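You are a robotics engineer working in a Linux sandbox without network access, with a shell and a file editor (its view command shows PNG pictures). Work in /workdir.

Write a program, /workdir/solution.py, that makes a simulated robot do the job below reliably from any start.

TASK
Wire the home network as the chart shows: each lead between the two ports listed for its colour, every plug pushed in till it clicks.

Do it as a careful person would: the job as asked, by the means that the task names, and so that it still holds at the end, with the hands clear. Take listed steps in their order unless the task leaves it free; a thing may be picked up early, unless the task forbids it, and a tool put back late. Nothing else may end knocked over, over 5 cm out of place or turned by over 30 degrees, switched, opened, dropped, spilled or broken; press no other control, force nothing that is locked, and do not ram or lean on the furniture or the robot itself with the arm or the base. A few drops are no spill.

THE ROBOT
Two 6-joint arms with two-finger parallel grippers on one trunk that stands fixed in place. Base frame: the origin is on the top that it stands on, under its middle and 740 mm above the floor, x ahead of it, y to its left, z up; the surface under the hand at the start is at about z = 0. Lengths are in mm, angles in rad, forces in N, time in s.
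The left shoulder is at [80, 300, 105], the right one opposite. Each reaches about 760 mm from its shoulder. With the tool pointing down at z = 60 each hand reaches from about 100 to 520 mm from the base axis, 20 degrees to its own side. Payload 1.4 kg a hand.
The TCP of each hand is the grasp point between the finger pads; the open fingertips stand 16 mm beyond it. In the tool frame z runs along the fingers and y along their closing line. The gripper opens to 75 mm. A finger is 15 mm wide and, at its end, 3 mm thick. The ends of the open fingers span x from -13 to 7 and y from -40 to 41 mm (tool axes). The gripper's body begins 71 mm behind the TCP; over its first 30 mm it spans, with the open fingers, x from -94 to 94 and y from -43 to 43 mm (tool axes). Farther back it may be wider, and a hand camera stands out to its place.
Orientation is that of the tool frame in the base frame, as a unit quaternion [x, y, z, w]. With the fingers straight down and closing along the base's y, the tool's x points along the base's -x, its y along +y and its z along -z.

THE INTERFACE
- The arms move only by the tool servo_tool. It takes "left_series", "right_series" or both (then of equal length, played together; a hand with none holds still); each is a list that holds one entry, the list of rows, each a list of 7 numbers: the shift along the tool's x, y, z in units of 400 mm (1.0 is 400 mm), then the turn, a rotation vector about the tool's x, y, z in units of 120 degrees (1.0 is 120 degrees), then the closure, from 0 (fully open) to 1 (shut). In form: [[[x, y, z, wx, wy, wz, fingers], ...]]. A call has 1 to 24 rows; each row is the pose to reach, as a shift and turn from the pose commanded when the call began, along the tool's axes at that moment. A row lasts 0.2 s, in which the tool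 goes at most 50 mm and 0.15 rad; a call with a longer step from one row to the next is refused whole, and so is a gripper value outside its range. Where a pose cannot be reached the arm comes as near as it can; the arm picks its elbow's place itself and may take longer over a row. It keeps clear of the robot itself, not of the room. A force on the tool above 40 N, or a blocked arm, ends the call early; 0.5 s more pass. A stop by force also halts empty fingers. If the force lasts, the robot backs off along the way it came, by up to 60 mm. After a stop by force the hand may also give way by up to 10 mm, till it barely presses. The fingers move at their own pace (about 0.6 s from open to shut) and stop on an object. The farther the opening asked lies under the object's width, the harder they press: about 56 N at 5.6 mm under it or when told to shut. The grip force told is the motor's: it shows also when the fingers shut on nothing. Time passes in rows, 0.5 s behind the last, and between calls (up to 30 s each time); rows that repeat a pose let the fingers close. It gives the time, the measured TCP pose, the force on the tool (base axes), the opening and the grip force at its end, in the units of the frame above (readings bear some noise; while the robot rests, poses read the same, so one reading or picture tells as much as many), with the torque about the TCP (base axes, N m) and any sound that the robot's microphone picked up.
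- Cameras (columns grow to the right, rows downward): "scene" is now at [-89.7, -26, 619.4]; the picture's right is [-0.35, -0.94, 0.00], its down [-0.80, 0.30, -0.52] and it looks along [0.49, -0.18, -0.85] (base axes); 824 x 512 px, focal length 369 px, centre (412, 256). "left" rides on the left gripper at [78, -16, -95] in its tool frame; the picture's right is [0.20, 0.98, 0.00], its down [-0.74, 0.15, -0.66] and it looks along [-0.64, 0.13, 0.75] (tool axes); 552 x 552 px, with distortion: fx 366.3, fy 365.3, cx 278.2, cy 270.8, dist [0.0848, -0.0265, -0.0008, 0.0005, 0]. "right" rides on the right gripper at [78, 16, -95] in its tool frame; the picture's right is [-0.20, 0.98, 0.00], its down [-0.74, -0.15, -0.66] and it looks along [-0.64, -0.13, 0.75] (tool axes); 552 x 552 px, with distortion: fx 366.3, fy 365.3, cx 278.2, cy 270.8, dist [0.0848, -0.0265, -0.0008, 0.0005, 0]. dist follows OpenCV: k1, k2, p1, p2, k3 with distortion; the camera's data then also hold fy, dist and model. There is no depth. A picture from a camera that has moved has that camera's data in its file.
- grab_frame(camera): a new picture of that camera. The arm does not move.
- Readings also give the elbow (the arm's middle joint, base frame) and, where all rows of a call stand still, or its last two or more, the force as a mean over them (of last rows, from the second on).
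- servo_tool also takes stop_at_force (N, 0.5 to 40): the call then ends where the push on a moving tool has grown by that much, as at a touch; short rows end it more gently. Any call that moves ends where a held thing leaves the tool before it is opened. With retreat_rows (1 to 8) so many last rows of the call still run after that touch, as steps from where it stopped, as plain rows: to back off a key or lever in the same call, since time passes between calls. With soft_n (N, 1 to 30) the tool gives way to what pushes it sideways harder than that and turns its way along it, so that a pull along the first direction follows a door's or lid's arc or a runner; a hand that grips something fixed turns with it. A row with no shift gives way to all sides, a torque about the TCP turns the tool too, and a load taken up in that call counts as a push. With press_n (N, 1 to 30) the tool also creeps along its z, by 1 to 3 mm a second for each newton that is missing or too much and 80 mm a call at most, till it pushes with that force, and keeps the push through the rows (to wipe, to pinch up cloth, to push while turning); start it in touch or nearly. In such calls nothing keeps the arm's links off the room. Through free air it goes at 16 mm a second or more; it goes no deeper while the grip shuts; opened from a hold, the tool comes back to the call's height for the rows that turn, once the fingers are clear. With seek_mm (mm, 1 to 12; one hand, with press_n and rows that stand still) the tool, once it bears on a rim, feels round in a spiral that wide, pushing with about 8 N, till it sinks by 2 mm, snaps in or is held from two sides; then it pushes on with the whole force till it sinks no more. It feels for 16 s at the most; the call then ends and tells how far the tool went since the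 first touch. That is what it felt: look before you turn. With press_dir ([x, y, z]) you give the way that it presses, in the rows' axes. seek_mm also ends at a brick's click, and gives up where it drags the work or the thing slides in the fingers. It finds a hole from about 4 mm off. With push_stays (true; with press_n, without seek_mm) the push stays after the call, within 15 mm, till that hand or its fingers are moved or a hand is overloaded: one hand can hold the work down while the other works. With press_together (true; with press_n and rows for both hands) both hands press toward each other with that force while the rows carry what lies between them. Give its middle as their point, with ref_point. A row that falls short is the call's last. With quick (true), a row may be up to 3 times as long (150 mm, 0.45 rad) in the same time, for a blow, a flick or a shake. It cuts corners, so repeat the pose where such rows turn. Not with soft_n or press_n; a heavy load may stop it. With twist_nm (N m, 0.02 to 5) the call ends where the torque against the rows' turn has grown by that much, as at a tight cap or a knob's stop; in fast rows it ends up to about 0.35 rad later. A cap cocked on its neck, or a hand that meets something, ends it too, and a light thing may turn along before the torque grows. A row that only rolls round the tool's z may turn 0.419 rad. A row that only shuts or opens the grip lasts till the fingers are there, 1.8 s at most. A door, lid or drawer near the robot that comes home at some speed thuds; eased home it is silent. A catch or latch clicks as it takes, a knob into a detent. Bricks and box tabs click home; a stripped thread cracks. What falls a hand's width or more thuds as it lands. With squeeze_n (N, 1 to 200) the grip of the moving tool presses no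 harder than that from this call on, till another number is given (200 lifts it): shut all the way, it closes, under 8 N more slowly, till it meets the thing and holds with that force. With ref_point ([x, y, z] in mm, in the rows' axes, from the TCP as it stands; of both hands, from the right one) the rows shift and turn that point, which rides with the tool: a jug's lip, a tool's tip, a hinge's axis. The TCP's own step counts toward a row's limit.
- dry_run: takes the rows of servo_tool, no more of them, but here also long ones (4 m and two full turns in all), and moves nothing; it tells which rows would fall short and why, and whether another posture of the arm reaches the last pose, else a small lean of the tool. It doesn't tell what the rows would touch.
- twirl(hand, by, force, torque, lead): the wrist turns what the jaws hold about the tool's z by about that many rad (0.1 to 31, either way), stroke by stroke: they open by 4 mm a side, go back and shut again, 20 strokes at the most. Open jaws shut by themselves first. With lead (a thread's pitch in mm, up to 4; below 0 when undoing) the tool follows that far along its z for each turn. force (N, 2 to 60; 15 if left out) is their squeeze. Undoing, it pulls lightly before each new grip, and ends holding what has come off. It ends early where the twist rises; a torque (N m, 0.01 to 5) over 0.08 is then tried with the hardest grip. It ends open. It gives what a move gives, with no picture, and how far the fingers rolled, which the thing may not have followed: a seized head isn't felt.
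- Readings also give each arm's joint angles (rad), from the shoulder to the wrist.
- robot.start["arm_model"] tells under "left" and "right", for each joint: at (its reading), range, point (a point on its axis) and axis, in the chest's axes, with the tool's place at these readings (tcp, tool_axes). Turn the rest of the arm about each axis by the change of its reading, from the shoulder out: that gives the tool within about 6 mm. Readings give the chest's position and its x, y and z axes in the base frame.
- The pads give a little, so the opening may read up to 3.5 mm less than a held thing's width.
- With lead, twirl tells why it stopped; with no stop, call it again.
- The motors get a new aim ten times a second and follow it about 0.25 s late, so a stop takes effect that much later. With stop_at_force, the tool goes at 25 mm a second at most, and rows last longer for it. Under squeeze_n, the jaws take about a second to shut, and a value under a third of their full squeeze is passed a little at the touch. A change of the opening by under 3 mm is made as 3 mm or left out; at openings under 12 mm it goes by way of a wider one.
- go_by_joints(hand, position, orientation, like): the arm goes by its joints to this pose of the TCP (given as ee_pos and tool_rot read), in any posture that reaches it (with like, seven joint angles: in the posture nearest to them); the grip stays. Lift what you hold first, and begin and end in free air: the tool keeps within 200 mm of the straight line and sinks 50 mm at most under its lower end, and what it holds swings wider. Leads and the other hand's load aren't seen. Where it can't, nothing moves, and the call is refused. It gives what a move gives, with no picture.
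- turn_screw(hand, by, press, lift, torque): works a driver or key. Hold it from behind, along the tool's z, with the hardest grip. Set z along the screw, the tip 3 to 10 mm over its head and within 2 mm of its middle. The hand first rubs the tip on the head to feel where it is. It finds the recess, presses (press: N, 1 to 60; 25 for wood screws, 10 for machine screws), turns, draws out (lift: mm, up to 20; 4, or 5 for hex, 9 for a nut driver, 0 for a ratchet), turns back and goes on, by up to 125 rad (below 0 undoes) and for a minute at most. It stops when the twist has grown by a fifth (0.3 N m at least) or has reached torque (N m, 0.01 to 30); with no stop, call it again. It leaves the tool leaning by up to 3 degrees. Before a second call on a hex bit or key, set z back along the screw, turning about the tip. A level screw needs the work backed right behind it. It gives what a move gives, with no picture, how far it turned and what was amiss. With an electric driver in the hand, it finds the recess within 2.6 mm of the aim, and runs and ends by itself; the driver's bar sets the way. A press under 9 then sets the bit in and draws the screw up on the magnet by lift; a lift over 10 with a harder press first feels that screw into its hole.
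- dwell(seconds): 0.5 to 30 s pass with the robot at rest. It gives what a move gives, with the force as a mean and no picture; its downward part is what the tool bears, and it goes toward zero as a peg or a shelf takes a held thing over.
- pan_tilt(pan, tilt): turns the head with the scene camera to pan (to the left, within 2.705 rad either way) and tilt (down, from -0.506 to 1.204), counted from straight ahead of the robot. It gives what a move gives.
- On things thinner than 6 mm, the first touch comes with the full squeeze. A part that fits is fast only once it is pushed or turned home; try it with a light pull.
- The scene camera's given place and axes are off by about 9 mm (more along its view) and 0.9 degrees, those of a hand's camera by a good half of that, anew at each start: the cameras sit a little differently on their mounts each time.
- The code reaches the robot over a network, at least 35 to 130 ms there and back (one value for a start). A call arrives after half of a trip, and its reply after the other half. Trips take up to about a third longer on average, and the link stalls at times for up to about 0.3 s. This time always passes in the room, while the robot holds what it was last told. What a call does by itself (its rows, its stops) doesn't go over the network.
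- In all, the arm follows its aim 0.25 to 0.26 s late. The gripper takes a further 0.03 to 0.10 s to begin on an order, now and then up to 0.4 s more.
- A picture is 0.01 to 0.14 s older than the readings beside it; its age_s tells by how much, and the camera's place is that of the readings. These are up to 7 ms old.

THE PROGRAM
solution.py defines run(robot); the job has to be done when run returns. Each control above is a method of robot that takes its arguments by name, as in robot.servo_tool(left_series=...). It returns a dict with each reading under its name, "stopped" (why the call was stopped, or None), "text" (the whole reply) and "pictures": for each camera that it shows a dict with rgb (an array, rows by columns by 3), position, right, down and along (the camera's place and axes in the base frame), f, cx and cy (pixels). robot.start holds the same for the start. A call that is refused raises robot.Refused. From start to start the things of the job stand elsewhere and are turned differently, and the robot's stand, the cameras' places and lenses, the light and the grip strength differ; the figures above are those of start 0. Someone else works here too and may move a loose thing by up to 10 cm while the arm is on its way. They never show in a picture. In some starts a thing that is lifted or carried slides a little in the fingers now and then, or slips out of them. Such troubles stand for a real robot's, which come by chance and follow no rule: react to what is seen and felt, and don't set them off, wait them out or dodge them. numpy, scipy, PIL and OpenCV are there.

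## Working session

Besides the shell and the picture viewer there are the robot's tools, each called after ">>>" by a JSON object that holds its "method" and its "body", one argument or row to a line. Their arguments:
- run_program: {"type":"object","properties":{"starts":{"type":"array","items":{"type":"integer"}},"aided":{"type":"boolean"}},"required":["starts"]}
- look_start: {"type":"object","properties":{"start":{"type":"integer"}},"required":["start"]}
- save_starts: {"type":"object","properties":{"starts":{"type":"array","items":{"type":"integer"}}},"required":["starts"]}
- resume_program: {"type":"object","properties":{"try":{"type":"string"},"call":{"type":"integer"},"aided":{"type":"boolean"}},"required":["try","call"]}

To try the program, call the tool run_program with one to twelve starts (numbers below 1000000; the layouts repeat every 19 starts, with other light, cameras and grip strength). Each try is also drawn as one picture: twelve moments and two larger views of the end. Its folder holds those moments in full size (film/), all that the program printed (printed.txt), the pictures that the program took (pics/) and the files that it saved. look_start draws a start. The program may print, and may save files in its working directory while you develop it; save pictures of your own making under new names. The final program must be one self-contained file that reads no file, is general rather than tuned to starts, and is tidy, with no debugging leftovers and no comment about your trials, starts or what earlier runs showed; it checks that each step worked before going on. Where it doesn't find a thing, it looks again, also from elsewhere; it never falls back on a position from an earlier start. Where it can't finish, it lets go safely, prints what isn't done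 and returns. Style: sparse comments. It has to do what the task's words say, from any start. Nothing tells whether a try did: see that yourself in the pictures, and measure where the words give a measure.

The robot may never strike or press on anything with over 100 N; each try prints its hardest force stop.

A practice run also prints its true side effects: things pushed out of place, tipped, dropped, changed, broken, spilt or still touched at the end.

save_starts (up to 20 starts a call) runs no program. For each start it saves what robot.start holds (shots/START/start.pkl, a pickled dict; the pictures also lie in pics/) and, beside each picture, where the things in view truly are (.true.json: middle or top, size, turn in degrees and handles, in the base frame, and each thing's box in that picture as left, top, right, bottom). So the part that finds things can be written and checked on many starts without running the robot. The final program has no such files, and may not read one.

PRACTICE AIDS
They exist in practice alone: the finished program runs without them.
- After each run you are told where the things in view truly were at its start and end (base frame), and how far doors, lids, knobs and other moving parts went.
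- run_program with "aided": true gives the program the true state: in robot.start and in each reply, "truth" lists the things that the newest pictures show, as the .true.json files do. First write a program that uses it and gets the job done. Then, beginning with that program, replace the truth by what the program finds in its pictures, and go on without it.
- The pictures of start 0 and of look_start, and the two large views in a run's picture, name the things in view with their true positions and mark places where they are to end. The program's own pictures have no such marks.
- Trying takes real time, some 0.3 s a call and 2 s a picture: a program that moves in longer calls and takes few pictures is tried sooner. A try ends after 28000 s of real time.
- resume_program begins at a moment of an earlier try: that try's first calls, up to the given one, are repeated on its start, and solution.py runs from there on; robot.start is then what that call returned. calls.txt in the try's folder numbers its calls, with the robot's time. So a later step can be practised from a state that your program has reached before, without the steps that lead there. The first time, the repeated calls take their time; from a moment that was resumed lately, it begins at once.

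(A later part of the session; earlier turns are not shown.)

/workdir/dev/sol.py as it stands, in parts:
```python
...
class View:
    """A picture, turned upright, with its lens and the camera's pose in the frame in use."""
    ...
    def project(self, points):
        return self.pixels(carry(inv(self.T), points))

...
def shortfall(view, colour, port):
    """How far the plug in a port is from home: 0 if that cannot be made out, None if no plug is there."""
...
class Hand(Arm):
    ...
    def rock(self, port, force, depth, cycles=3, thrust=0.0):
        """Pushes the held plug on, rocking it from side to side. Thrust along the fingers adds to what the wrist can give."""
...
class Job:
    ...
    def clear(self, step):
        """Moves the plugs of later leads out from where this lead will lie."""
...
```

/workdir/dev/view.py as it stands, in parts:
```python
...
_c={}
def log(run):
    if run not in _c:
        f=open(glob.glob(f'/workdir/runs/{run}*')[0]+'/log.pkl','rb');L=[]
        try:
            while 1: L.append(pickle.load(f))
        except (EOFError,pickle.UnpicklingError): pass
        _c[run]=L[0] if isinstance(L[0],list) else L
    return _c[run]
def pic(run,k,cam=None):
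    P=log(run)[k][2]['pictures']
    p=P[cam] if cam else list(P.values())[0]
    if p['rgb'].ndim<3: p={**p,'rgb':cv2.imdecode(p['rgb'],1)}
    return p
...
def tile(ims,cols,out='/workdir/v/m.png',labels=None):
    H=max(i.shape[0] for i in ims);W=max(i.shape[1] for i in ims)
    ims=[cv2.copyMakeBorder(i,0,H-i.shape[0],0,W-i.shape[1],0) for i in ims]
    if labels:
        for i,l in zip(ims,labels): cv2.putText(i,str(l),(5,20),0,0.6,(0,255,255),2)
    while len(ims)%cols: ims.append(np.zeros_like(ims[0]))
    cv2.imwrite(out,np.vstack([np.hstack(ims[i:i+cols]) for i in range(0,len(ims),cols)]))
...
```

>>> {"method": "run_program", "body": {
  "starts": [38,39,40,60,42,43,44,45,46,47,48,51]
}}

```text
start 38: the program ran to its end; ended at 988 s after 564 calls; force stops 0; side effects: none; picture: runs/034_start38/film.png
truly, at the start (base frame, mm): red patch lead middle [334.0, 148.0, 3.0]; red plug middle [429.0, 173.0, 6.0], turned -87.0 degrees; red plug middle [431.0, 133.0, 6.0], turned -87.0 degrees; yellow patch lead middle [327.0, 272.0, 3.0]; yellow plug middle [419.0, 305.0, 6.0], turned -83.0 degrees; yellow plug middle [424.0, 265.0, 6.0], turned -83.0 degrees; green patch lead middle [349.0, -147.0, 3.0]; green plug middle [441.0, -82.0, 6.0], turned -65.0 degrees; green plug middle [458.0, -118.0, 6.0], turned -65.0 degrees; orange patch lead middle [284.0, 70.0, 3.0]; orange plug middle [396.0, 84.0, 6.0], turned -93.0 degrees; orange plug middle [394.0, 44.0, 6.0], turned -93.0 degrees; blue patch lead middle [275.0, 3.0, 3.0]; blue plug middle [388.0, 8.0, 6.0], turned -98.0 degrees; blue plug middle [383.0, -32.0, 6.0], turned -98.0 degrees; pink patch lead middle [210.0, -282.0, 3.0]
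truly, at the end (base frame, mm): red patch lead middle [384.0, 244.0, 17.0]; red plug middle [478.0, 282.0, 28.0], turned -90.0 degrees; red plug middle [478.0, 208.0, 29.0], turned -90.0 degrees; yellow patch lead middle [384.0, 138.0, 18.0]; yellow plug middle [478.0, 172.0, 29.0], turned -90.0 degrees; yellow plug middle [478.0, 103.0, 28.0], turned -91.0 degrees; green patch lead middle [388.0, -83.0, 24.0]; green plug middle [478.0, 41.0, 29.0], turned -91.0 degrees; green plug middle [477.0, -208.0, 28.0], turned -92.0 degrees; orange patch lead middle [377.0, -83.0, 19.0]; orange plug middle [478.0, 9.0, 28.0], turned -89.0 degrees; orange plug middle [478.0, -177.0, 28.0], turned -92.0 degrees; blue patch lead middle [388.0, -145.0, 20.0]; blue plug middle [478.0, -22.0, 28.0], turned -89.0 degrees; blue plug middle [478.0, -270.0, 28.0], turned -92.0 degrees; pink patch lead middle [389.0, -177.0, 18.0]
plugged 18 failures {'red': 1} cpu 41 clock 962

start 39: the program ran to its end; ended at 8006 s after 4020 calls; force stops 0; side effects: none; picture: runs/034_start39/film.png
truly, at the start (base frame, mm): red patch lead middle [249.0, 241.0, 5.0]; red plug middle [344.0, 231.0, 6.0], turned -109.0 degrees; red plug middle [338.0, 194.0, 6.0], turned -108.0 degrees; yellow patch lead middle [263.0, 292.0, 5.0]; yellow plug middle [360.0, 320.0, 6.0], turned -84.0 degrees; yellow plug middle [358.0, 282.0, 6.0], turned -83.0 degrees; green patch lead middle [160.0, 8.0, 3.0]; green plug middle [268.0, -23.0, 6.0], turned -115.0 degrees; green plug middle [251.0, -59.0, 6.0], turned -116.0 degrees; orange patch lead middle [210.0, 140.0, 3.0]; orange plug middle [322.0, 152.0, 6.0], turned -94.0 degrees; orange plug middle [319.0, 112.0, 6.0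], turned -94.0 degrees; blue patch lead middle [184.0, 38.0, 7.0]; blue plug middle [291.0, 73.0, 6.0], turned -82.0 degrees; blue plug middle [297.0, 35.0, 7.0], turned -83.0 degrees; pink patch lead middle [236.0, -245.0, 3.0]
truly, at the end (base frame, mm): red patch lead middle [310.0, 281.0, 26.0]; red plug middle [378.0, 258.0, 29.0], turned -91.0 degrees; red plug middle [378.0, 331.0, 28.0], turned -88.0 degrees; yellow patch lead middle [300.0, 219.0, 31.0]; yellow plug middle [378.0, 222.0, 28.0], turned -90.0 degrees; yellow plug middle [377.0, 153.0, 28.0], turned -93.0 degrees; green patch lead middle [137.0, -25.0, 7.0]; green plug middle [54.0, 42.0, 7.0], turned -164.0 degrees; green plug middle [159.0, 10.0, 8.0], turned 8.0 degrees; orange patch lead middle [276.0, -39.0, 20.0]; orange plug middle [378.0, 59.0, 28.0], turned -88.0 degrees; orange plug middle [378.0, -127.0, 28.0], turned -92.0 degrees; blue patch lead middle [288.0, -98.0, 21.0]; blue plug middle [378.0, 28.0, 28.0], turned -88.0 degrees; blue plug middle [378.0, -220.0, 28.0], turned -92.0 degrees; pink patch lead middle [289.0, -126.0, 16.0]
Not done: the green lead is not in switch 3.
Not done: the green lead is not in panel B.
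Not done: the purple lead is not in panel C.
plugged 15 failures {'red': 27, 'green': 2, 'pink': 2, 'purple': 43, 'teal': 1, 'black': 1} cpu 354 clock 7976

start 40: the program ran to its end; ended at 5661 s after 3060 calls; force stops 51, the hardest at 44 N; side effects: none; picture: runs/034_start40/film.png
truly, at the start (base frame, mm): red patch lead middle [260.0, 237.0, 5.0]; red plug middle [348.0, 284.0, 6.0], turned -73.0 degrees; red plug middle [357.0, 244.0, 6.0], turned -74.0 degrees; yellow patch lead middle [190.0, 345.0, 3.0]; yellow plug middle [288.0, 353.0, 6.0], turned -97.0 degrees; yellow plug middle [283.0, 313.0, 6.0], turned -97.0 degrees; green patch lead middle [214.0, 1.0, 3.0]; green plug middle [323.0, 31.0, 6.0], turned -86.0 degrees; green plug middle [325.0, -15.0, 6.0], turned -87.0 degrees; orange patch lead middle [246.0, 184.0, 5.0]; orange plug middle [356.0, 201.0, 6.0], turned -92.0 degrees; orange plug middle [358.0, 160.0, 6.0], turned -91.0 degrees; blue patch lead middle [290.0, 38.0, 4.0]; blue plug middle [408.0, 34.0, 6.0], turned -100.0 degrees; blue plug middle [387.0, -11.0, 6.0], turned -102.0 degrees; pink patch lead middle [200.0, -230.0, 3.0]
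truly, at the end (base frame, mm): red patch lead middle [262.0, -12.0, 10.0]; red plug middle [230.0, 50.0, 12.0], turned -97.0 degrees; red plug middle [189.0, -66.0, 10.0], turned 14.0 degrees; yellow patch lead middle [334.0, 238.0, 16.0]; yellow plug middle [428.0, 272.0, 28.0], turned -91.0 degrees; yellow plug middle [428.0, 203.0, 28.0], turned -92.0 degrees; green patch lead middle [339.0, 16.0, 20.0]; green plug middle [428.0, 140.0, 28.0], turned -88.0 degrees; green plug middle [428.0, -108.0, 28.0], turned -92.0 degrees; orange patch lead middle [326.0, 21.0, 16.0]; orange plug middle [428.0, 109.0, 28.0], turned -88.0 degrees; orange plug middle [428.0, -77.0, 28.0], turned -92.0 degrees; blue patch lead middle [356.0, -65.0, 21.0]; blue plug middle [428.0, 78.0, 28.0], turned -88.0 degrees; blue plug middle [428.0, -172.0, 28.0], turned -88.0 degrees; pink patch lead middle [339.0, -78.0, 16.0]
Not done: the red lead is not in modem LAN.
Not done: the red lead is not in firewall WAN.
Not done: the black lead is not in server USB.
plugged 15 failures {'red': 45, 'green': 1, 'blue': 2, 'black': 50} cpu 331 clock 5618

start 60: the program ran to its end; ended at 3279 s after 1908 calls; force stops 0; side effects: none; picture: runs/034_start60/film.png
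truly, at the start (base frame, mm): red patch lead middle [300.0, 239.0, 3.0]; red plug middle [397.0, 226.0, 6.0], turned -110.0 degrees; red plug middle [384.0, 188.0, 6.0], turned -110.0 degrees; yellow patch lead middle [298.0, 328.0, 3.0]; yellow plug middle [395.0, 312.0, 6.0], turned -111.0 degrees; yellow plug middle [380.0, 275.0, 6.0], turned -111.0 degrees; green patch lead middle [272.0, -71.0, 3.0]; green plug middle [380.0, -38.0, 6.0], turned -83.0 degrees; green plug middle [385.0, -78.0, 6.0], turned -83.0 degrees; orange patch lead middle [337.0, 143.0, 4.0]; orange plug middle [447.0, 154.0, 7.0], turned 102.0 degrees; orange plug middle [443.0, 126.0, 6.0], turned 73.0 degrees; blue patch lead middle [349.0, 57.0, 3.0]; blue plug middle [457.0, 35.0, 6.0], turned -111.0 degrees; blue plug middle [452.0, 10.0, 6.0], turned -107.0 degrees; pink patch lead middle [213.0, -183.0, 3.0]
truly, at the end (base frame, mm): red patch lead middle [386.0, 280.0, 21.0]; red plug middle [478.0, 331.0, 28.0], turned -88.0 degrees; red plug middle [478.0, 257.0, 28.0], turned -88.0 degrees; yellow patch lead middle [384.0, 190.0, 15.0]; yellow plug middle [478.0, 222.0, 28.0], turned -89.0 degrees; yellow plug middle [478.0, 153.0, 28.0], turned -91.0 degrees; green patch lead middle [407.0, -35.0, 25.0]; green plug middle [478.0, -158.0, 28.0], turned -92.0 degrees; green plug middle [478.0, 90.0, 28.0], turned -87.0 degrees; orange patch lead middle [273.0, 287.0, 7.0]; orange plug middle [394.0, 200.0, 13.0], turned 44.0 degrees; orange plug middle [318.0, 399.0, 6.0], turned 112.0 degrees; blue patch lead middle [389.0, -97.0, 20.0]; blue plug middle [478.0, 28.0, 28.0], turned -88.0 degrees; blue plug middle [478.0, -221.0, 28.0], turned -91.0 degrees; pink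 patch lead middle [389.0, -127.0, 18.0]
Not done: the orange lead is not in switch 4.
Not done: the orange lead is not in panel A.
plugged 16 failures {'orange': 1} cpu 147 clock 3249

start 42: the program ran to its end; ended at 5455 s after 2646 calls; force stops 1, the hardest at 40 N; side effects: none; picture: runs/034_start42/film.png
truly, at the start (base frame, mm): red patch lead middle [186.0, 360.0, 3.0]; red plug middle [283.0, 345.0, 6.0], turned -111.0 degrees; red plug middle [269.0, 308.0, 6.0], turned -111.0 degrees; yellow patch lead middle [278.0, 477.0, 5.0]; yellow plug middle [363.0, 444.0, 6.0], turned -123.0 degrees; yellow plug middle [341.0, 411.0, 6.0], turned -123.0 degrees; green patch lead middle [182.0, 17.0, 3.0]; green plug middle [274.0, 82.0, 6.0], turned -65.0 degrees; green plug middle [291.0, 46.0, 6.0], turned -65.0 degrees; orange patch lead middle [237.0, 214.0, 3.0]; orange plug middle [344.0, 250.0, 6.0], turned -82.0 degrees; orange plug middle [350.0, 211.0, 6.0], turned -82.0 degrees; blue patch lead middle [231.0, 145.0, 3.0]; blue plug middle [339.0, 175.0, 6.0], turned -85.0 degrees; blue plug middle [343.0, 135.0, 6.0], turned -85.0 degrees; pink patch lead middle [242.0, -160.0, 3.0]
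truly, at the end (base frame, mm): red patch lead middle [291.0, 391.0, 16.0]; red plug middle [378.0, 358.0, 28.0], turned -89.0 degrees; red plug middle [377.0, 432.0, 28.0], turned -89.0 degrees; yellow patch lead middle [289.0, 292.0, 21.0]; yellow plug middle [378.0, 322.0, 28.0], turned -89.0 degrees; yellow plug middle [378.0, 253.0, 28.0], turned -92.0 degrees; green patch lead middle [287.0, 63.0, 22.0]; green plug middle [378.0, 190.0, 28.0], turned -88.0 degrees; green plug middle [378.0, -58.0, 28.0], turned -92.0 degrees; orange patch lead middle [282.0, 58.0, 17.0]; orange plug middle [378.0, 159.0, 28.0], turned -88.0 degrees; orange plug middle [378.0, -27.0, 28.0], turned -92.0 degrees; blue patch lead middle [246.0, -21.0, 17.0]; blue plug middle [164.0, 83.0, 8.0], turned -37.0 degrees; blue plug middle [378.0, -120.0, 28.0], turned -92.0 degrees; pink patch lead middle [288.0, -27.0, 16.0]
Not done: the blue lead is not in switch 5.
plugged 17 failures {'green': 4, 'blue': 30, 'black': 14} cpu 606 clock 5429

start 43: the program ran to its end; ended at 3805 s after 2119 calls; force stops 0; side effects: none; picture: runs/034_start43/film.png
truly, at the start (base frame, mm): red patch lead middle [254.0, 249.0, 3.0]; red plug middle [353.0, 246.0, 6.0], turned -104.0 degrees; red plug middle [342.0, 207.0, 6.0], turned -104.0 degrees; yellow patch lead middle [259.0, 318.0, 3.0]; yellow plug middle [352.0, 349.0, 6.0], turned -84.0 degrees; yellow plug middle [357.0, 309.0, 6.0], turned -84.0 degrees; green patch lead middle [223.0, -99.0, 3.0]; green plug middle [310.0, -27.0, 6.0], turned -61.0 degrees; green plug middle [330.0, -62.0, 6.0], turned -61.0 degrees; orange patch lead middle [241.0, 150.0, 3.0]; orange plug middle [352.0, 170.0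, 6.0], turned -90.0 degrees; orange plug middle [352.0, 130.0, 6.0], turned -90.0 degrees; blue patch lead middle [249.0, 69.0, 3.0]; blue plug middle [360.0, 88.0, 6.0], turned -91.0 degrees; blue plug middle [360.0, 48.0, 6.0], turned -90.0 degrees; pink patch lead middle [191.0, -215.0, 3.0]
truly, at the end (base frame, mm): red patch lead middle [334.0, 291.0, 18.0]; red plug middle [428.0, 332.0, 28.0], turned -89.0 degrees; red plug middle [428.0, 258.0, 29.0], turned -90.0 degrees; yellow patch lead middle [334.0, 188.0, 17.0]; yellow plug middle [427.0, 222.0, 28.0], turned -89.0 degrees; yellow plug middle [428.0, 153.0, 28.0], turned -92.0 degrees; green patch lead middle [267.0, 56.0, 9.0]; green plug middle [428.0, 90.0, 28.0], turned -88.0 degrees; green plug middle [210.0, -94.0, 6.0], turned -177.0 degrees; orange patch lead middle [327.0, -34.0, 18.0]; orange plug middle [428.0, 59.0, 28.0], turned -89.0 degrees; orange plug middle [428.0, -127.0, 28.0], turned -92.0 degrees; blue patch lead middle [339.0, -96.0, 20.0]; blue plug middle [428.0, 28.0, 28.0], turned -89.0 degrees; blue plug middle [428.0, -220.0, 28.0], turned -92.0 degrees; pink patch lead middle [339.0, -127.0, 18.0]
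Not done: the green lead is not in panel B.
plugged 17 failures {'red': 19, 'green': 4, 'black': 12} cpu 137 clock 3777

start 44: the program ran to its end; ended at 1505 s after 840 calls; force stops 2, the hardest at 40 N; side effects: none; picture: runs/034_start44/film.png
truly, at the start (base frame, mm): red patch lead middle [304.0, 293.0, 3.0]; red plug middle [395.0, 330.0, 6.0], turned -80.0 degrees; red plug middle [402.0, 290.0, 6.0], turned -80.0 degrees; yellow patch lead middle [303.0, 430.0, 3.0]; yellow plug middle [386.0, 482.0, 6.0], turned -70.0 degrees; yellow plug middle [400.0, 444.0, 6.0], turned -70.0 degrees; green patch lead middle [285.0, 83.0, 3.0]; green plug middle [398.0, 85.0, 6.0], turned -99.0 degrees; green plug middle [392.0, 46.0, 6.0], turned -99.0 degrees; orange patch lead middle [237.0, 211.0, 3.0]; orange plug middle [343.0, 250.0, 6.0], turned -80.0 degrees; orange plug middle [350.0, 211.0, 6.0], turned -80.0 degrees; blue patch lead middle [211.0, 142.0, 3.0]; blue plug middle [323.0, 152.0, 6.0], turned -93.0 degrees; blue plug middle [320.0, 113.0, 6.0], turned -99.0 degrees; pink patch lead middle [266.0, -83.0, 3.0]
truly, at the end (base frame, mm): red patch lead middle [334.0, 395.0, 17.0]; red plug middle [428.0, 432.0, 28.0], turned -90.0 degrees; red plug middle [428.0, 358.0, 29.0], turned -90.0 degrees; yellow patch lead middle [334.0, 288.0, 17.0]; yellow plug middle [428.0, 322.0, 28.0], turned -90.0 degrees; yellow plug middle [428.0, 253.0, 28.0], turned -91.0 degrees; green patch lead middle [339.0, 66.0, 23.0]; green plug middle [428.0, 190.0, 29.0], turned -90.0 degrees; green plug middle [428.0, -59.0, 28.0], turned -91.0 degrees; orange patch lead middle [327.0, 66.0, 18.0]; orange plug middle [428.0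, 159.0, 28.0], turned -89.0 degrees; orange plug middle [428.0, -27.0, 28.0], turned -92.0 degrees; blue patch lead middle [339.0, 4.0, 20.0]; blue plug middle [428.0, 128.0, 28.0], turned -88.0 degrees; blue plug middle [428.0, -120.0, 28.0], turned -92.0 degrees; pink patch lead middle [339.0, -27.0, 18.0]
plugged 18 failures {'pink': 1, 'black': 1} cpu 75 clock 1476

start 45: the program ran to its end; ended at 2603 s after 1456 calls; force stops 0; side effects: none; picture: runs/034_start45/film.png
truly, at the start (base frame, mm): red patch lead middle [264.0, 202.0, 4.0]; red plug middle [358.0, 229.0, 6.0], turned -86.0 degrees; red plug middle [361.0, 189.0, 6.0], turned -87.0 degrees; yellow patch lead middle [237.0, 330.0, 3.0]; yellow plug middle [335.0, 326.0, 6.0], turned -104.0 degrees; yellow plug middle [325.0, 287.0, 6.0], turned -104.0 degrees; green patch lead middle [230.0, -28.0, 3.0]; green plug middle [343.0, -24.0, 6.0], turned -98.0 degrees; green plug middle [337.0, -64.0, 6.0], turned -98.0 degrees; orange patch lead middle [213.0, 171.0, 4.0]; orange plug middle [312.0, 122.0, 7.0], turned -128.0 degrees; orange plug middle [303.0, 103.0, 6.0], turned -118.0 degrees; blue patch lead middle [297.0, 76.0, 3.0]; blue plug middle [408.0, 101.0, 6.0], turned -110.0 degrees; blue plug middle [394.0, 64.0, 6.0], turned -110.0 degrees; pink patch lead middle [239.0, -202.0, 3.0]
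truly, at the end (base frame, mm): red patch lead middle [335.0, 287.0, 16.0]; red plug middle [428.0, 333.0, 28.0], turned -92.0 degrees; red plug middle [428.0, 258.0, 29.0], turned -90.0 degrees; yellow patch lead middle [334.0, 188.0, 16.0]; yellow plug middle [428.0, 222.0, 28.0], turned -89.0 degrees; yellow plug middle [428.0, 153.0, 28.0], turned -91.0 degrees; green patch lead middle [338.0, -35.0, 23.0]; green plug middle [428.0, 90.0, 28.0], turned -88.0 degrees; green plug middle [428.0, -158.0, 28.0], turned -92.0 degrees; orange patch lead middle [327.0, -31.0, 17.0]; orange plug middle [428.0, 59.0, 28.0], turned -88.0 degrees; orange plug middle [428.0, -127.0, 28.0], turned -92.0 degrees; blue patch lead middle [348.0, -105.0, 23.0]; blue plug middle [428.0, 28.0, 28.0], turned -90.0 degrees; blue plug middle [428.0, -220.0, 28.0], turned -92.0 degrees; pink patch lead middle [361.0, -108.0, 22.0]
plugged 18 failures {'blue': 36, 'purple': 1, 'teal': 1, 'black': 1} cpu 115 clock 2575

start 46: the program ran to its end; ended at 5149 s after 2721 calls; force stops 3, the hardest at 40 N; side effects: none; picture: runs/034_start46/film.png
truly, at the start (base frame, mm): red patch lead middle [339.0, 275.0, 3.0]; red plug middle [435.0, 295.0, 6.0], turned -90.0 degrees; red plug middle [435.0, 255.0, 6.0], turned -90.0 degrees; yellow patch lead middle [366.0, 334.0, 3.0]; yellow plug middle [456.0, 373.0, 6.0], turned -79.0 degrees; yellow plug middle [464.0, 334.0, 6.0], turned -79.0 degrees; green patch lead middle [274.0, 51.0, 6.0]; green plug middle [378.0, 14.0, 6.0], turned -121.0 degrees; green plug middle [362.0, -23.0, 6.0], turned -121.0 degrees; orange patch lead middle [299.0, 117.0, 15.0]; orange plug middle [386.0, 187.0, 8.0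], turned -141.0 degrees; orange plug middle [400.0, 161.0, 7.0], turned -154.0 degrees; blue patch lead middle [352.0, 104.0, 3.0]; blue plug middle [461.0, 76.0, 6.0], turned -114.0 degrees; blue plug middle [444.0, 40.0, 6.0], turned -114.0 degrees; pink patch lead middle [335.0, -270.0, 5.0]
truly, at the end (base frame, mm): red patch lead middle [390.0, 345.0, 18.0]; red plug middle [478.0, 308.0, 29.0], turned -90.0 degrees; red plug middle [478.0, 382.0, 28.0], turned -89.0 degrees; yellow patch lead middle [384.0, 238.0, 17.0]; yellow plug middle [478.0, 272.0, 28.0], turned -90.0 degrees; yellow plug middle [478.0, 203.0, 28.0], turned -91.0 degrees; green patch lead middle [406.0, -8.0, 32.0]; green plug middle [478.0, -108.0, 28.0], turned -92.0 degrees; green plug middle [395.0, 140.0, 9.0], turned -38.0 degrees; orange patch lead middle [415.0, -7.0, 35.0]; orange plug middle [478.0, -77.0, 28.0], turned -92.0 degrees; orange plug middle [478.0, 109.0, 28.0], turned -88.0 degrees; blue patch lead middle [387.0, -46.0, 21.0]; blue plug middle [474.0, 77.0, 27.0], turned -86.0 degrees; blue plug middle [478.0, -170.0, 28.0], turned -92.0 degrees; pink patch lead middle [366.0, -92.0, 13.0]
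Not done: the green lead is not in switch 3.
plugged 17 failures {'red': 2, 'green': 43, 'orange': 1, 'blue': 6, 'pink': 6, 'black': 5} cpu 235 clock 5106

start 47: the program ran to its end; ended at 3800 s after 2050 calls; force stops 3, the hardest at 49 N; side effects: none; picture: runs/034_start47/film.png
truly, at the start (base frame, mm): red patch lead middle [285.0, 262.0, 3.0]; red plug middle [380.0, 238.0, 6.0], turned -116.0 degrees; red plug middle [363.0, 202.0, 6.0], turned -116.0 degrees; yellow patch lead middle [326.0, 379.0, 5.0]; yellow plug middle [408.0, 343.0, 6.0], turned -126.0 degrees; yellow plug middle [385.0, 311.0, 6.0], turned -126.0 degrees; green patch lead middle [302.0, -23.0, 3.0]; green plug middle [414.0, -13.0, 6.0], turned -95.0 degrees; green plug middle [411.0, -52.0, 6.0], turned -95.0 degrees; orange patch lead middle [276.0, 167.0, 3.0]; orange plug middle [386.0, 139.0, 6.0], turned -115.0 degrees; orange plug middle [369.0, 102.0, 6.0], turned -115.0 degrees; blue patch lead middle [301.0, 46.0, 3.0]; blue plug middle [412.0, 63.0, 6.0], turned -92.0 degrees; blue plug middle [411.0, 23.0, 6.0], turned -92.0 degrees; pink patch lead middle [290.0, -250.0, 4.0]
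truly, at the end (base frame, mm): red patch lead middle [334.0, 290.0, 18.0]; red plug middle [428.0, 332.0, 28.0], turned -90.0 degrees; red plug middle [428.0, 258.0, 29.0], turned -90.0 degrees; yellow patch lead middle [340.0, 190.0, 19.0]; yellow plug middle [428.0, 222.0, 28.0], turned -90.0 degrees; yellow plug middle [428.0, 153.0, 28.0], turned -91.0 degrees; green patch lead middle [339.0, -32.0, 26.0]; green plug middle [427.0, 90.0, 28.0], turned -87.0 degrees; green plug middle [428.0, -158.0, 28.0], turned -92.0 degrees; orange patch lead middle [327.0, -31.0, 18.0]; orange plug middle [428.0, 59.0, 28.0], turned -88.0 degrees; orange plug middle [427.0, -127.0, 28.0], turned -93.0 degrees; blue patch lead middle [309.0, -69.0, 18.0]; blue plug middle [287.0, -216.0, 9.0], turned -144.0 degrees; blue plug middle [428.0, 28.0, 28.0], turned -88.0 degrees; pink patch lead middle [357.0, -119.0, 16.0]
Not done: the blue lead is not in panel D.
plugged 17 failures {'orange': 10, 'blue': 38, 'pink': 3, 'black': 1} cpu 173 clock 3762

start 48: the program ran to its end; ended at 5706 s after 2851 calls; force stops 0; side effects: none; picture: runs/034_start48/film.png
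truly, at the start (base frame, mm): red patch lead middle [315.0, 219.0, 3.0]; red plug middle [410.0, 241.0, 6.0], turned -89.0 degrees; red plug middle [411.0, 201.0, 6.0], turned -89.0 degrees; yellow patch lead middle [310.0, 297.0, 3.0]; yellow plug middle [393.0, 349.0, 6.0], turned -70.0 degrees; yellow plug middle [407.0, 312.0, 6.0], turned -70.0 degrees; green patch lead middle [218.0, -48.0, 3.0]; green plug middle [328.0, -26.0, 6.0], turned -89.0 degrees; green plug middle [329.0, -66.0, 6.0], turned -89.0 degrees; orange patch lead middle [250.0, 75.0, 3.0]; orange plug middle [339.0, 145.0, 6.0], turned -62.0 degrees; orange plug middle [358.0, 110.0, 6.0], turned -62.0 degrees; blue patch lead middle [301.0, -44.0, 9.0]; blue plug middle [375.0, 40.0, 6.0], turned -54.0 degrees; blue plug middle [399.0, 7.0, 6.0], turned -54.0 degrees; pink patch lead middle [301.0, -284.0, 7.0]
truly, at the end (base frame, mm): red patch lead middle [340.0, 294.0, 17.0]; red plug middle [428.0, 258.0, 28.0], turned -90.0 degrees; red plug middle [428.0, 332.0, 28.0], turned -89.0 degrees; yellow patch lead middle [333.0, 188.0, 17.0]; yellow plug middle [428.0, 222.0, 28.0], turned -90.0 degrees; yellow plug middle [428.0, 153.0, 28.0], turned -91.0 degrees; green patch lead middle [311.0, -48.0, 19.0]; green plug middle [428.0, -158.0, 28.0], turned -92.0 degrees; green plug middle [229.0, 57.0, 7.0], turned 131.0 degrees; orange patch lead middle [327.0, -34.0, 17.0]; orange plug middle [428.0, 59.0, 28.0], turned -88.0 degrees; orange plug middle [428.0, -127.0, 28.0], turned -92.0 degrees; blue patch lead middle [338.0, -94.0, 20.0]; blue plug middle [428.0, 28.0, 28.0], turned -88.0 degrees; blue plug middle [428.0, -220.0, 28.0], turned -93.0 degrees; pink patch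 lead middle [340.0, -119.0, 16.0]
Not done: the green lead is not in switch 3.
plugged 17 failures {'red': 1, 'green': 2, 'orange': 2, 'blue': 1, 'black': 2} cpu 219 clock 5677

start 51: the program ran to its end; ended at 4543 s after 2456 calls; force stops 0; side effects: none; picture: runs/034_start51/film.png
truly, at the start (base frame, mm): red patch lead middle [295.0, 224.0, 20.0]; red plug middle [392.0, 219.0, 9.0], turned 177.0 degrees; red plug middle [378.0, 180.0, 7.0], turned -152.0 degrees; yellow patch lead middle [317.0, 263.0, 3.0]; yellow plug middle [397.0, 319.0, 6.0], turned -68.0 degrees; yellow plug middle [413.0, 282.0, 6.0], turned -67.0 degrees; green patch lead middle [228.0, -40.0, 4.0]; green plug middle [341.0, -24.0, 6.0], turned -89.0 degrees; green plug middle [337.0, -53.0, 6.0], turned -86.0 degrees; orange patch lead middle [241.0, 129.0, 3.0]; orange plug middle [352.0, 152.0, 6.0], turned -89.0 degrees; orange plug middle [353.0, 112.0, 6.0], turned -89.0 degrees; blue patch lead middle [290.0, 9.0, 3.0]; blue plug middle [387.0, 56.0, 6.0], turned -64.0 degrees; blue plug middle [405.0, 20.0, 6.0], turned -64.0 degrees; pink patch lead middle [304.0, -180.0, 3.0]
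truly, at the end (base frame, mm): red patch lead middle [339.0, 248.0, 19.0]; red plug middle [428.0, 258.0, 29.0], turned -90.0 degrees; red plug middle [358.0, 344.0, 7.0], turned -5.0 degrees; yellow patch lead middle [333.0, 187.0, 15.0]; yellow plug middle [427.0, 222.0, 28.0], turned -89.0 degrees; yellow plug middle [428.0, 153.0, 28.0], turned -92.0 degrees; green patch lead middle [340.0, -42.0, 20.0]; green plug middle [428.0, 90.0, 28.0], turned -89.0 degrees; green plug middle [428.0, -158.0, 28.0], turned -92.0 degrees; orange patch lead middle [329.0, -25.0, 17.0]; orange plug middle [428.0, 59.0, 28.0], turned -88.0 degrees; orange plug middle [428.0, -127.0, 28.0], turned -92.0 degrees; blue patch lead middle [339.0, -94.0, 17.0]; blue plug middle [428.0, 28.0, 28.0], turned -88.0 degrees; blue plug middle [428.0, -220.0, 28.0], turned -92.0 degrees; pink patch lead middle [269.0, -69.0, 13.0]
Not done: the red lead is not in modem LAN.
Not done: the pink lead is not in panel E.
plugged 16 failures {'red': 4, 'green': 6, 'pink': 17} cpu 241 clock 4515
```

```bash
cd /workdir; cat > dev/fin.py <<'E'
# python3 fin.py NNN [cols]: last scene picture of each start
from view import *
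from sol import View
runs=sorted((d.split('/')[-1] for d in glob.glob(f'/workdir/runs/{sys.argv[1]}_*')),key=lambda r:int(r.split('start')[1])%19);cols=int(sys.argv[2]) if len(sys.argv)>2 else 3
s=1500/cols/940;x,y=np.meshgrid(np.arange(50,-330,-1/s),np.arange(400,-540,-1/s),indexing='ij');ims=[]
import view
for run in runs:
    L=log(run);head=next(e[2]['T'] for e in L if e[0]=='note' and e[1]=='scene');k=[k for k in range(len(L)) if L[k][0]=='grab_frame' and L[k][1]['camera']=='scene'][-1]
    v=View(pic(run,k));v.T=head;uv=v.project(np.dstack([x,y,0*x+4])).astype(np.float32);view._c.clear()
    ims.append(np.clip(cv2.remap(v.rgb,uv,None,cv2.INTER_CUBIC),0,255)[...,::-1].astype(np.uint8))
tile(ims,cols,labels=[r[9:] for r in runs])
E
cat > dev/mis.sh <<'E'
# sh dev/mis.sh NNN : innermost mishaps per start
for d in /workdir/runs/$1_*; do echo "${d##*start}: $(awk '/MISHAP/{if(!p){s=$0;sub(/^ *[0-9]+ +[0-9]+ +/,"",s);sub(/ MISHAP/,":",s);print s};p=1;next}{p=0}' $d/trace.txt | sort | uniq -c | sort -rn | awk '{$1=$1};1' | tr '\n' ';') LANDED $(grep -c LANDED $d/trace.txt) moves $(grep -c ' lay [LR]' $d/trace.txt)"; done
E
sh dev/mis.sh 034; cd dev; python3 fin.py 034 2
```

```text
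38: 1 push_home: the plug slipped; LANDED 0 moves 4
39: 55 pick: the grip missed;14 move_plug: no place to lay the plug;4 pick: the plug is not there;4 pick: no room for the fingers;2 plug_in: the plug missed its port;1 push_home: the plug slipped; LANDED 179 moves 21
40: 59 pick: the grip missed;20 pick: the plug is not there;7 descend: the arm was stopped;6 pick: no room for the fingers;4 move_plug: the plug slipped;3 pick: the arm was stopped;2 plug_in: the plug missed its port;2 plug_end: the plug slipped;1 push_home: the plug slipped; LANDED 155 moves 17
42: 23 pick: the grip missed;16 pick: the plug is not there;12 pick: no room for the fingers;4 flank: the plug is not there;3 move_plug: no place to lay the plug;1 move_plug: the arm was stopped;1 locate: no plug in sight; LANDED 61 moves 21
43: 26 pick: the grip missed;7 pick: no room for the fingers;3 plug_in: the plug missed its port;2 move_plug: no place to lay the plug;2 flank: the plug is not there;1 plug_in: the plug has shifted between the fingers;1 pick: the plug is not there; LANDED 57 moves 54
44: 3 pick: no room for the fingers;1 plug_in: the plug missed its port;1 pick: the grip missed; LANDED 3 moves 13
45: 36 pick: the grip missed;5 pick: no room for the fingers;1 push_home: the arm was stopped;1 plug_in: the arm was stopped;1 move_plug: no place to lay the plug; LANDED 22 moves 12
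46: 49 pick: the grip missed;25 pick: no room for the fingers;5 push_home: the plug slipped;2 plug_in: the plug missed its port;2 pick: the plug is not there;2 lay: the arm was stopped;1 push_home: the arm was stopped;1 plug_in: the plug has shifted between the fingers;1 move_plug: the arm was stopped;1 move_plug: no place to lay the plug;1 lay: the plug slipped; LANDED 56 moves 36
47: 40 pick: the grip missed;34 pick: no room for the fingers;4 pick: the plug is not there;3 plug_in: the plug missed its port;2 move_plug: the plug slipped;1 move_plug: the arm was stopped;1 descend: the arm was stopped; LANDED 104 moves 24
48: 19 pick: no room for the fingers;5 plug_in: the plug missed its port;2 pick: the grip missed;1 push_home: the plug slipped; LANDED 133 moves 30
51: 16 pick: no room for the fingers;15 pick: the plug is not there;7 pick: the grip missed;4 locate: no plug in sight;1 push_home: the plug slipped; LANDED 35 moves 23
60: 6 pick: no room for the fingers;1 pick: the grip missed; LANDED 13 moves 12
```

View /workdir/v/m.png

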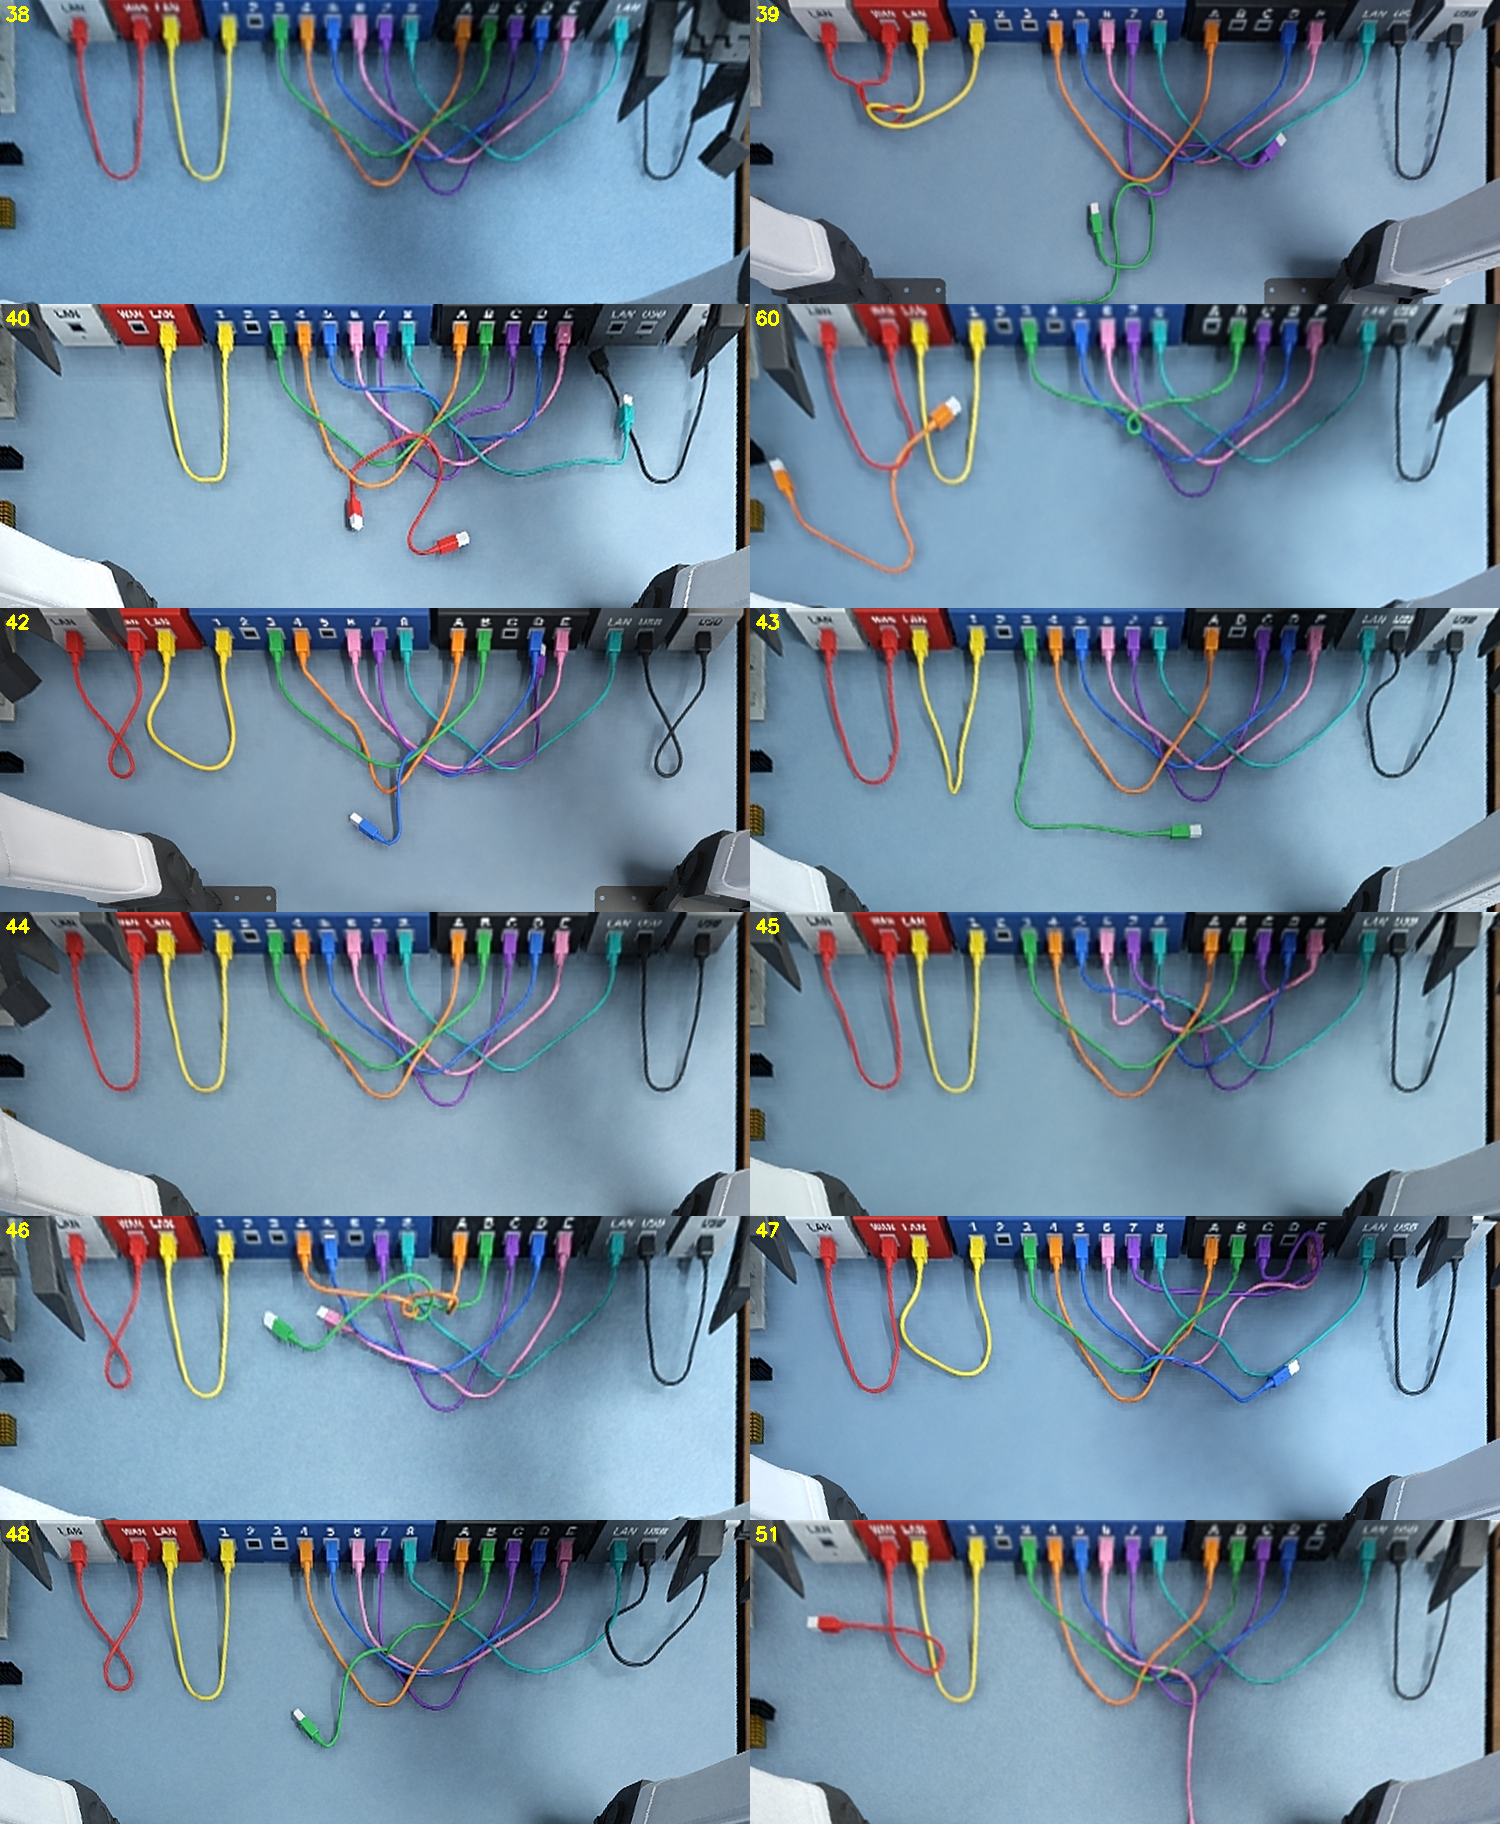

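```bash
cd /workdir; cat > dev/tr.sh <<'E'
# sh dev/tr.sh RUN [from] [count] [width]
grep -v -E "overview|offset|rock.*[0-9] $| locate [a-z]*$|clear|landing|latch_up|refit|pick -> 0|inspect|plug_end|move_plug MIS|turn_over MIS|regain|shortfall.*(0\.00|None)" /workdir/runs/$1/trace.txt | awk -v a=${2:-0} '$1>=a' | head -${3:-60} | sed -E 's/ +/ /g; s/\.[0-9] / /g; s/\(0.52,0.00\)//; s/descend -> False //; s/-> None //' | cut -c1-${4:-150}
E
sh dev/tr.sh 034_start43 0 130
```

```text
 152 32 locate -> (<-108 -60 3 | 29 -3 -3>,<-91 -94 5 | 28 -2 0>) 
 152 32 move_plug green <-91 -94 5 | 28 -2 0> <-108 -60 3 | 29 -3 -3> <-91 -94 5 | 0 0 0> (purple,pink,black,teal,blue,orange)
 155 32 pick R green <-91 -94 5 | 28 -2 0>  False ANY
 159 32 fingers -> (0,0,0.00,24.80,5.46) 
 164 50 shut R w 13.0
 169 56 lay R <-212 -88 6 | 0 0 0>
 185 61 locate -> (<-171 -67 4 | 0 -2 -1>,<-203 -79 1 | 20 -2 -1>) 
 200 61 locate -> (<-30 -197 5 | -4 -3 1>,<-32 -237 4 | -4 -3 -0>) 
 200 61 pick R purple <-30 -197 5 | -4 -3 1>  False ((0,0,0.00),(-2,0,0.20),(2,0,0.20),(4,0,0.40),(6,0,0.60))
 204 61 fingers -> (0,0,0.00,24.80,5.46) 
 209 76 shut R w 13.0
 214 79 plug_in R switch 7
 222 88 rock R switch 7 12 5 2 -> True -187.0
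 225 92 rock R switch 7 18 11.00 3 4 -> True -296.0
 226 96 rock R switch 7 24 11.00 3 7 -> True -398.0
 227 100 rock R switch 7 24 11.00 3 11 -> True -405 snap
 245 105 locate -> (<-32 -243 3 | -40 -4 2>) 
 245 105 pick R purple <-32 -243 3 | -40 -4 2>  False ((0,0,0.00),(-2,0,0.20),(2,0,0.20),(4,0,0.40),(6,0,0.60))
 249 105 fingers -> (0,0,0.00,24.80,5.46) 
 254 117 shut R w 13.0
 259 122 plug_in R panel C
 267 130 rock R panel C 12 5 2 -> True -247.0
 273 137 rock R panel C 12 5 2 -> True -226.0
 276 141 rock R panel C 18 11.00 3 4 -> True -353.0
 277 146 rock R panel C 24 11.00 3 7 -> True -425.0
 278 150 rock R panel C 24 11.00 3 11 -> True -430 snap
 297 154 locate -> (<-113 -257 4 | -7 -1 2>,<-118 -297 4 | -8 -2 -1>) 
 297 154 pick R pink <-113 -257 4 | -7 -1 2>  True ((0,0,0.00),(-2,0,0.20),(2,0,0.20),(4,0,0.40),(6,0,0.60))
 301 154 fingers -> (0,0,0.00,24.80,5.46) 
 306 168 shut R w 13.0
 311 173 plug_in R switch 6
 319 181 rock R switch 6 12 5 2 -> True -174.0
 322 185 rock R switch 6 18 11.00 3 4 -> True -272.0
 323 190 rock R switch 6 24 11.00 3 7 -> True -366 snap
 338 194 locate -> (<-126 -286 2 | -69 1 3>) 
 338 194 pick R pink <-126 -286 2 | -69 1 3>  True ((0,0,0.00),(-2,0,0.20),(2,0,0.20),(4,0,0.40),(6,0,0.60))
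 350 194 fingers -> (0,0,0.00,24.80,5.46) 
 356 211 shut R w 13.2
 361 217 plug_in R panel E
 369 225 rock R panel E 12 5 2 -> True -248.0
 372 229 rock R panel E 18 11.00 3 4 -> True -382.0
 373 233 rock R panel E 24 11.00 3 7 -> True -429 snap
 386 238 locate -> (<-24 -455 5 | -5 -3 2>,<-27 -495 5 | -6 -3 -1>) 
 386 238 pick R teal <-24 -455 5 | -5 -3 2>  True ((0,0,0.00),(-2,0,0.20),(2,0,0.20),(4,0,0.40),(6,0,0.60))
 390 238 fingers -> (0,0,0.00,24.80,5.46) 
 395 249 shut R w 13.0
 400 255 plug_in R switch 8
 408 263 rock R switch 8 12 5 2 -> True -193.0
 411 268 rock R switch 8 18 11.00 3 4 -> True -297.0
 412 272 rock R switch 8 24 11.00 3 7 -> True -401 snap
 428 276 locate -> (<-31 -326 3 | -8 1 -2>,<-33 -362 3 | -4 0 5>) 
 428 276 pick R black <-33 -362 3 | -4 0 5>  True ((0,0,0.00),(-2,0,0.20),(2,0,0.20),(4,0,0.40),(6,0,0.60))
 432 276 fingers -> (2,0,0.00,26.80,5.46) COVERED
 437 291 shut R w 15.0
 442 296 plug_in R backup USB
 450 304 rock R backup USB 12 5 2 -> True -231.0
 453 309 rock R backup USB 18 6.10 3 4 -> True -343 snap
 462 313 locate -> (<-44 -313 -1 | 43 0 1>) 
 462 313 pick R black <-44 -313 -1 | 43 0 1>  True ((0,0,0.00),(-2,0,0.20),(2,0,0.20),(4,0,0.40),(6,0,0.60))
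 466 313 fingers -> (6,0,0.00,26.80,5.46) COVERED
 471 326 shut R w 15.0
 476 331 plug_in R server USB
 485 340 rock R server USB 12 5 2 -> True -260.0
 491 347 rock R server USB 12 5 2 -> True -267.0
 497 354 rock R server USB 12 5 2 -> True -274.0
 506 364 rock R server USB 12 5 2 -> True -266.0
 515 375 rock R server USB 12 5 2 -> True -274.0
 520 375 plug_in MISHAP the plug missed its port
 520 375 put_down R
 521 381 lay R <-60 -396 4 | -0 0 0>
 524 386 put_down -> <-60 -396 4 | -0 0 0> 
 541 386 locate -> (<-84 -384 -1 | -139 0 0>) 
 541 386 move_plug black <-84 -384 -1 | -139 0 0> None <-45 -382 4 | 35 0 0>
 544 386 pick R black <-84 -384 -1 | -139 0 0> (0.14,0.44) True ANY
 548 386 look R True -> . NOT PLACED
 559 386 fingers -> (0,0,-1.50,33.80,5.50) 
 562 386 look R False -> . NOT PLACED
 564 406 shut R w 15.0
 566 406 look R False -> . NOT PLACED
 571 415 lay R <-28 -376 4 | 35 0 0>
 652 429 locate -> (<-59 -394 -2 | 113 -1 19>) 
 652 429 pick R black <-59 -394 -2 | 113 -1 19> (0.52,-0.38) True ((0,0,0.00),(-2,0,0.20),(2,0,0.20),(4,0,0.40),(6,0,0.60))
 656 429 look R True -> . NOT PLACED
 667 429 pick MISHAP the plug is not there
 741 429 locate -> (<-62 -393 -0 | 113 -1 21>) 
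 741 429 move_plug black <-62 -393 -0 | 113 -1 21> None <-45 -382 4 | 35 0 0>
 744 429 pick R black <-62 -393 -0 | 113 -1 21> (0.14,-0.44) True ANY
 759 429 fingers -> (0,0,1.50,33.80,5.50) 
 765 468 shut R w 17.0
 767 471 pick MISHAP the grip missed
 830 471 locate -> (<-60 -400 2 | 107 1 -1>) 
 830 471 pick R black <-60 -400 2 | 107 1 -1> (0.52,-0.38) True ((0,0,0.00),(-2,0,0.20),(2,0,0.20),(4,0,0.40),(6,0,0.60))
 834 471 look R True -> . NOT PLACED
 845 471 fingers -> (2,0,1.75,30.30,3.04) 
 851 495 shut R w 14.8
 857 500 plug_in R server USB
 866 509 rock R server USB 12 5 2 -> True -270.0
 872 516 rock R server USB 12 5 2 -> True -256.0
 878 523 rock R server USB 12 5 2 -> True -256.0
 884 531 rock R server USB 12 5 2 -> True -252.0
 890 538 rock R server USB 12 5 2 -> True -250.0
 896 545 rock R server USB 12 5 2 -> True -255.0
 902 552 rock R server USB 12 5 2 -> True -256.0
 908 560 rock R server USB 12 5 2 -> True -246.0
 910 560 plug_in MISHAP the plug missed its port
 910 560 put_down R
 911 563 lay R <-60 -395 4 | -1 0 0>
 914 568 put_down -> <-60 -395 4 | -1 0 0> 
 935 568 locate -> (<-76 -361 4 | 77 2 -1>) 
 935 568 pick R black <-76 -361 4 | 77 2 -1>  True ((0,0,0.00),(-2,0,0.20),(2,0,0.20),(4,0,0.40),(6,0,0.60))
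 950 568 fingers -> (0,0,0.00,26.80,5.46) COVERED
 955 585 shut R w 1.0
 957 588 pick MISHAP the grip missed
 978 588 locate -> (<-69 -363 -1 | 73 7 12>) 
 978 588 pick R black <-69 -363 -1 | 73 7 12>  True ((0,0,0.00),(-2,0,0.20),(2,0,0.20),(4,0,0.40),(6,0,0.60))
 993 588 fingers -> (0,0,0.00,26.80,5.46) COVERED
 998 607 shut R w 15.2
1004 610 turn_over black <-69 -363 -1 | 73 7 12> None 0
1007 610 pick R black <-69 -363 -1 | 73 7 12> (0.14,0.00) True ((0,0,0.00),(-2,0,0.20),(2,0,0.20),(4,0,0.40),(6,0,0.60))
1012 610 fingers -> (0,0,0.00,26.80,5.46) COVERED
1017 628 shut R w 15.8
1020 628 roll R (<-71 -420 75 | 30 0 0>,<-81 -403 100 | 30 0 -66>,<-91 -386 44 | 30 0 -66>)
1036 646 locate -> (<-84 -363 2 | 94 -1 16>) 
1036 646 pick R black <-84 -363 2 | 94 -1 16>  True ((0,0,0.00),(-2,0,0.20),(2,0,0.20),(4,0,0.40),(6,0,0.60))
1040 646 look R True -> . NOT PLACED
1051 646 fingers -> (0,0,3.75,34.30,5.46) 
1055 646 look R False -> . NOT PLACED
1057 664 shut R w 5.5
1059 667 pick MISHAP the grip missed
1080 667 locate -> (<-90 -356 1 | 89 4 5>) 
```

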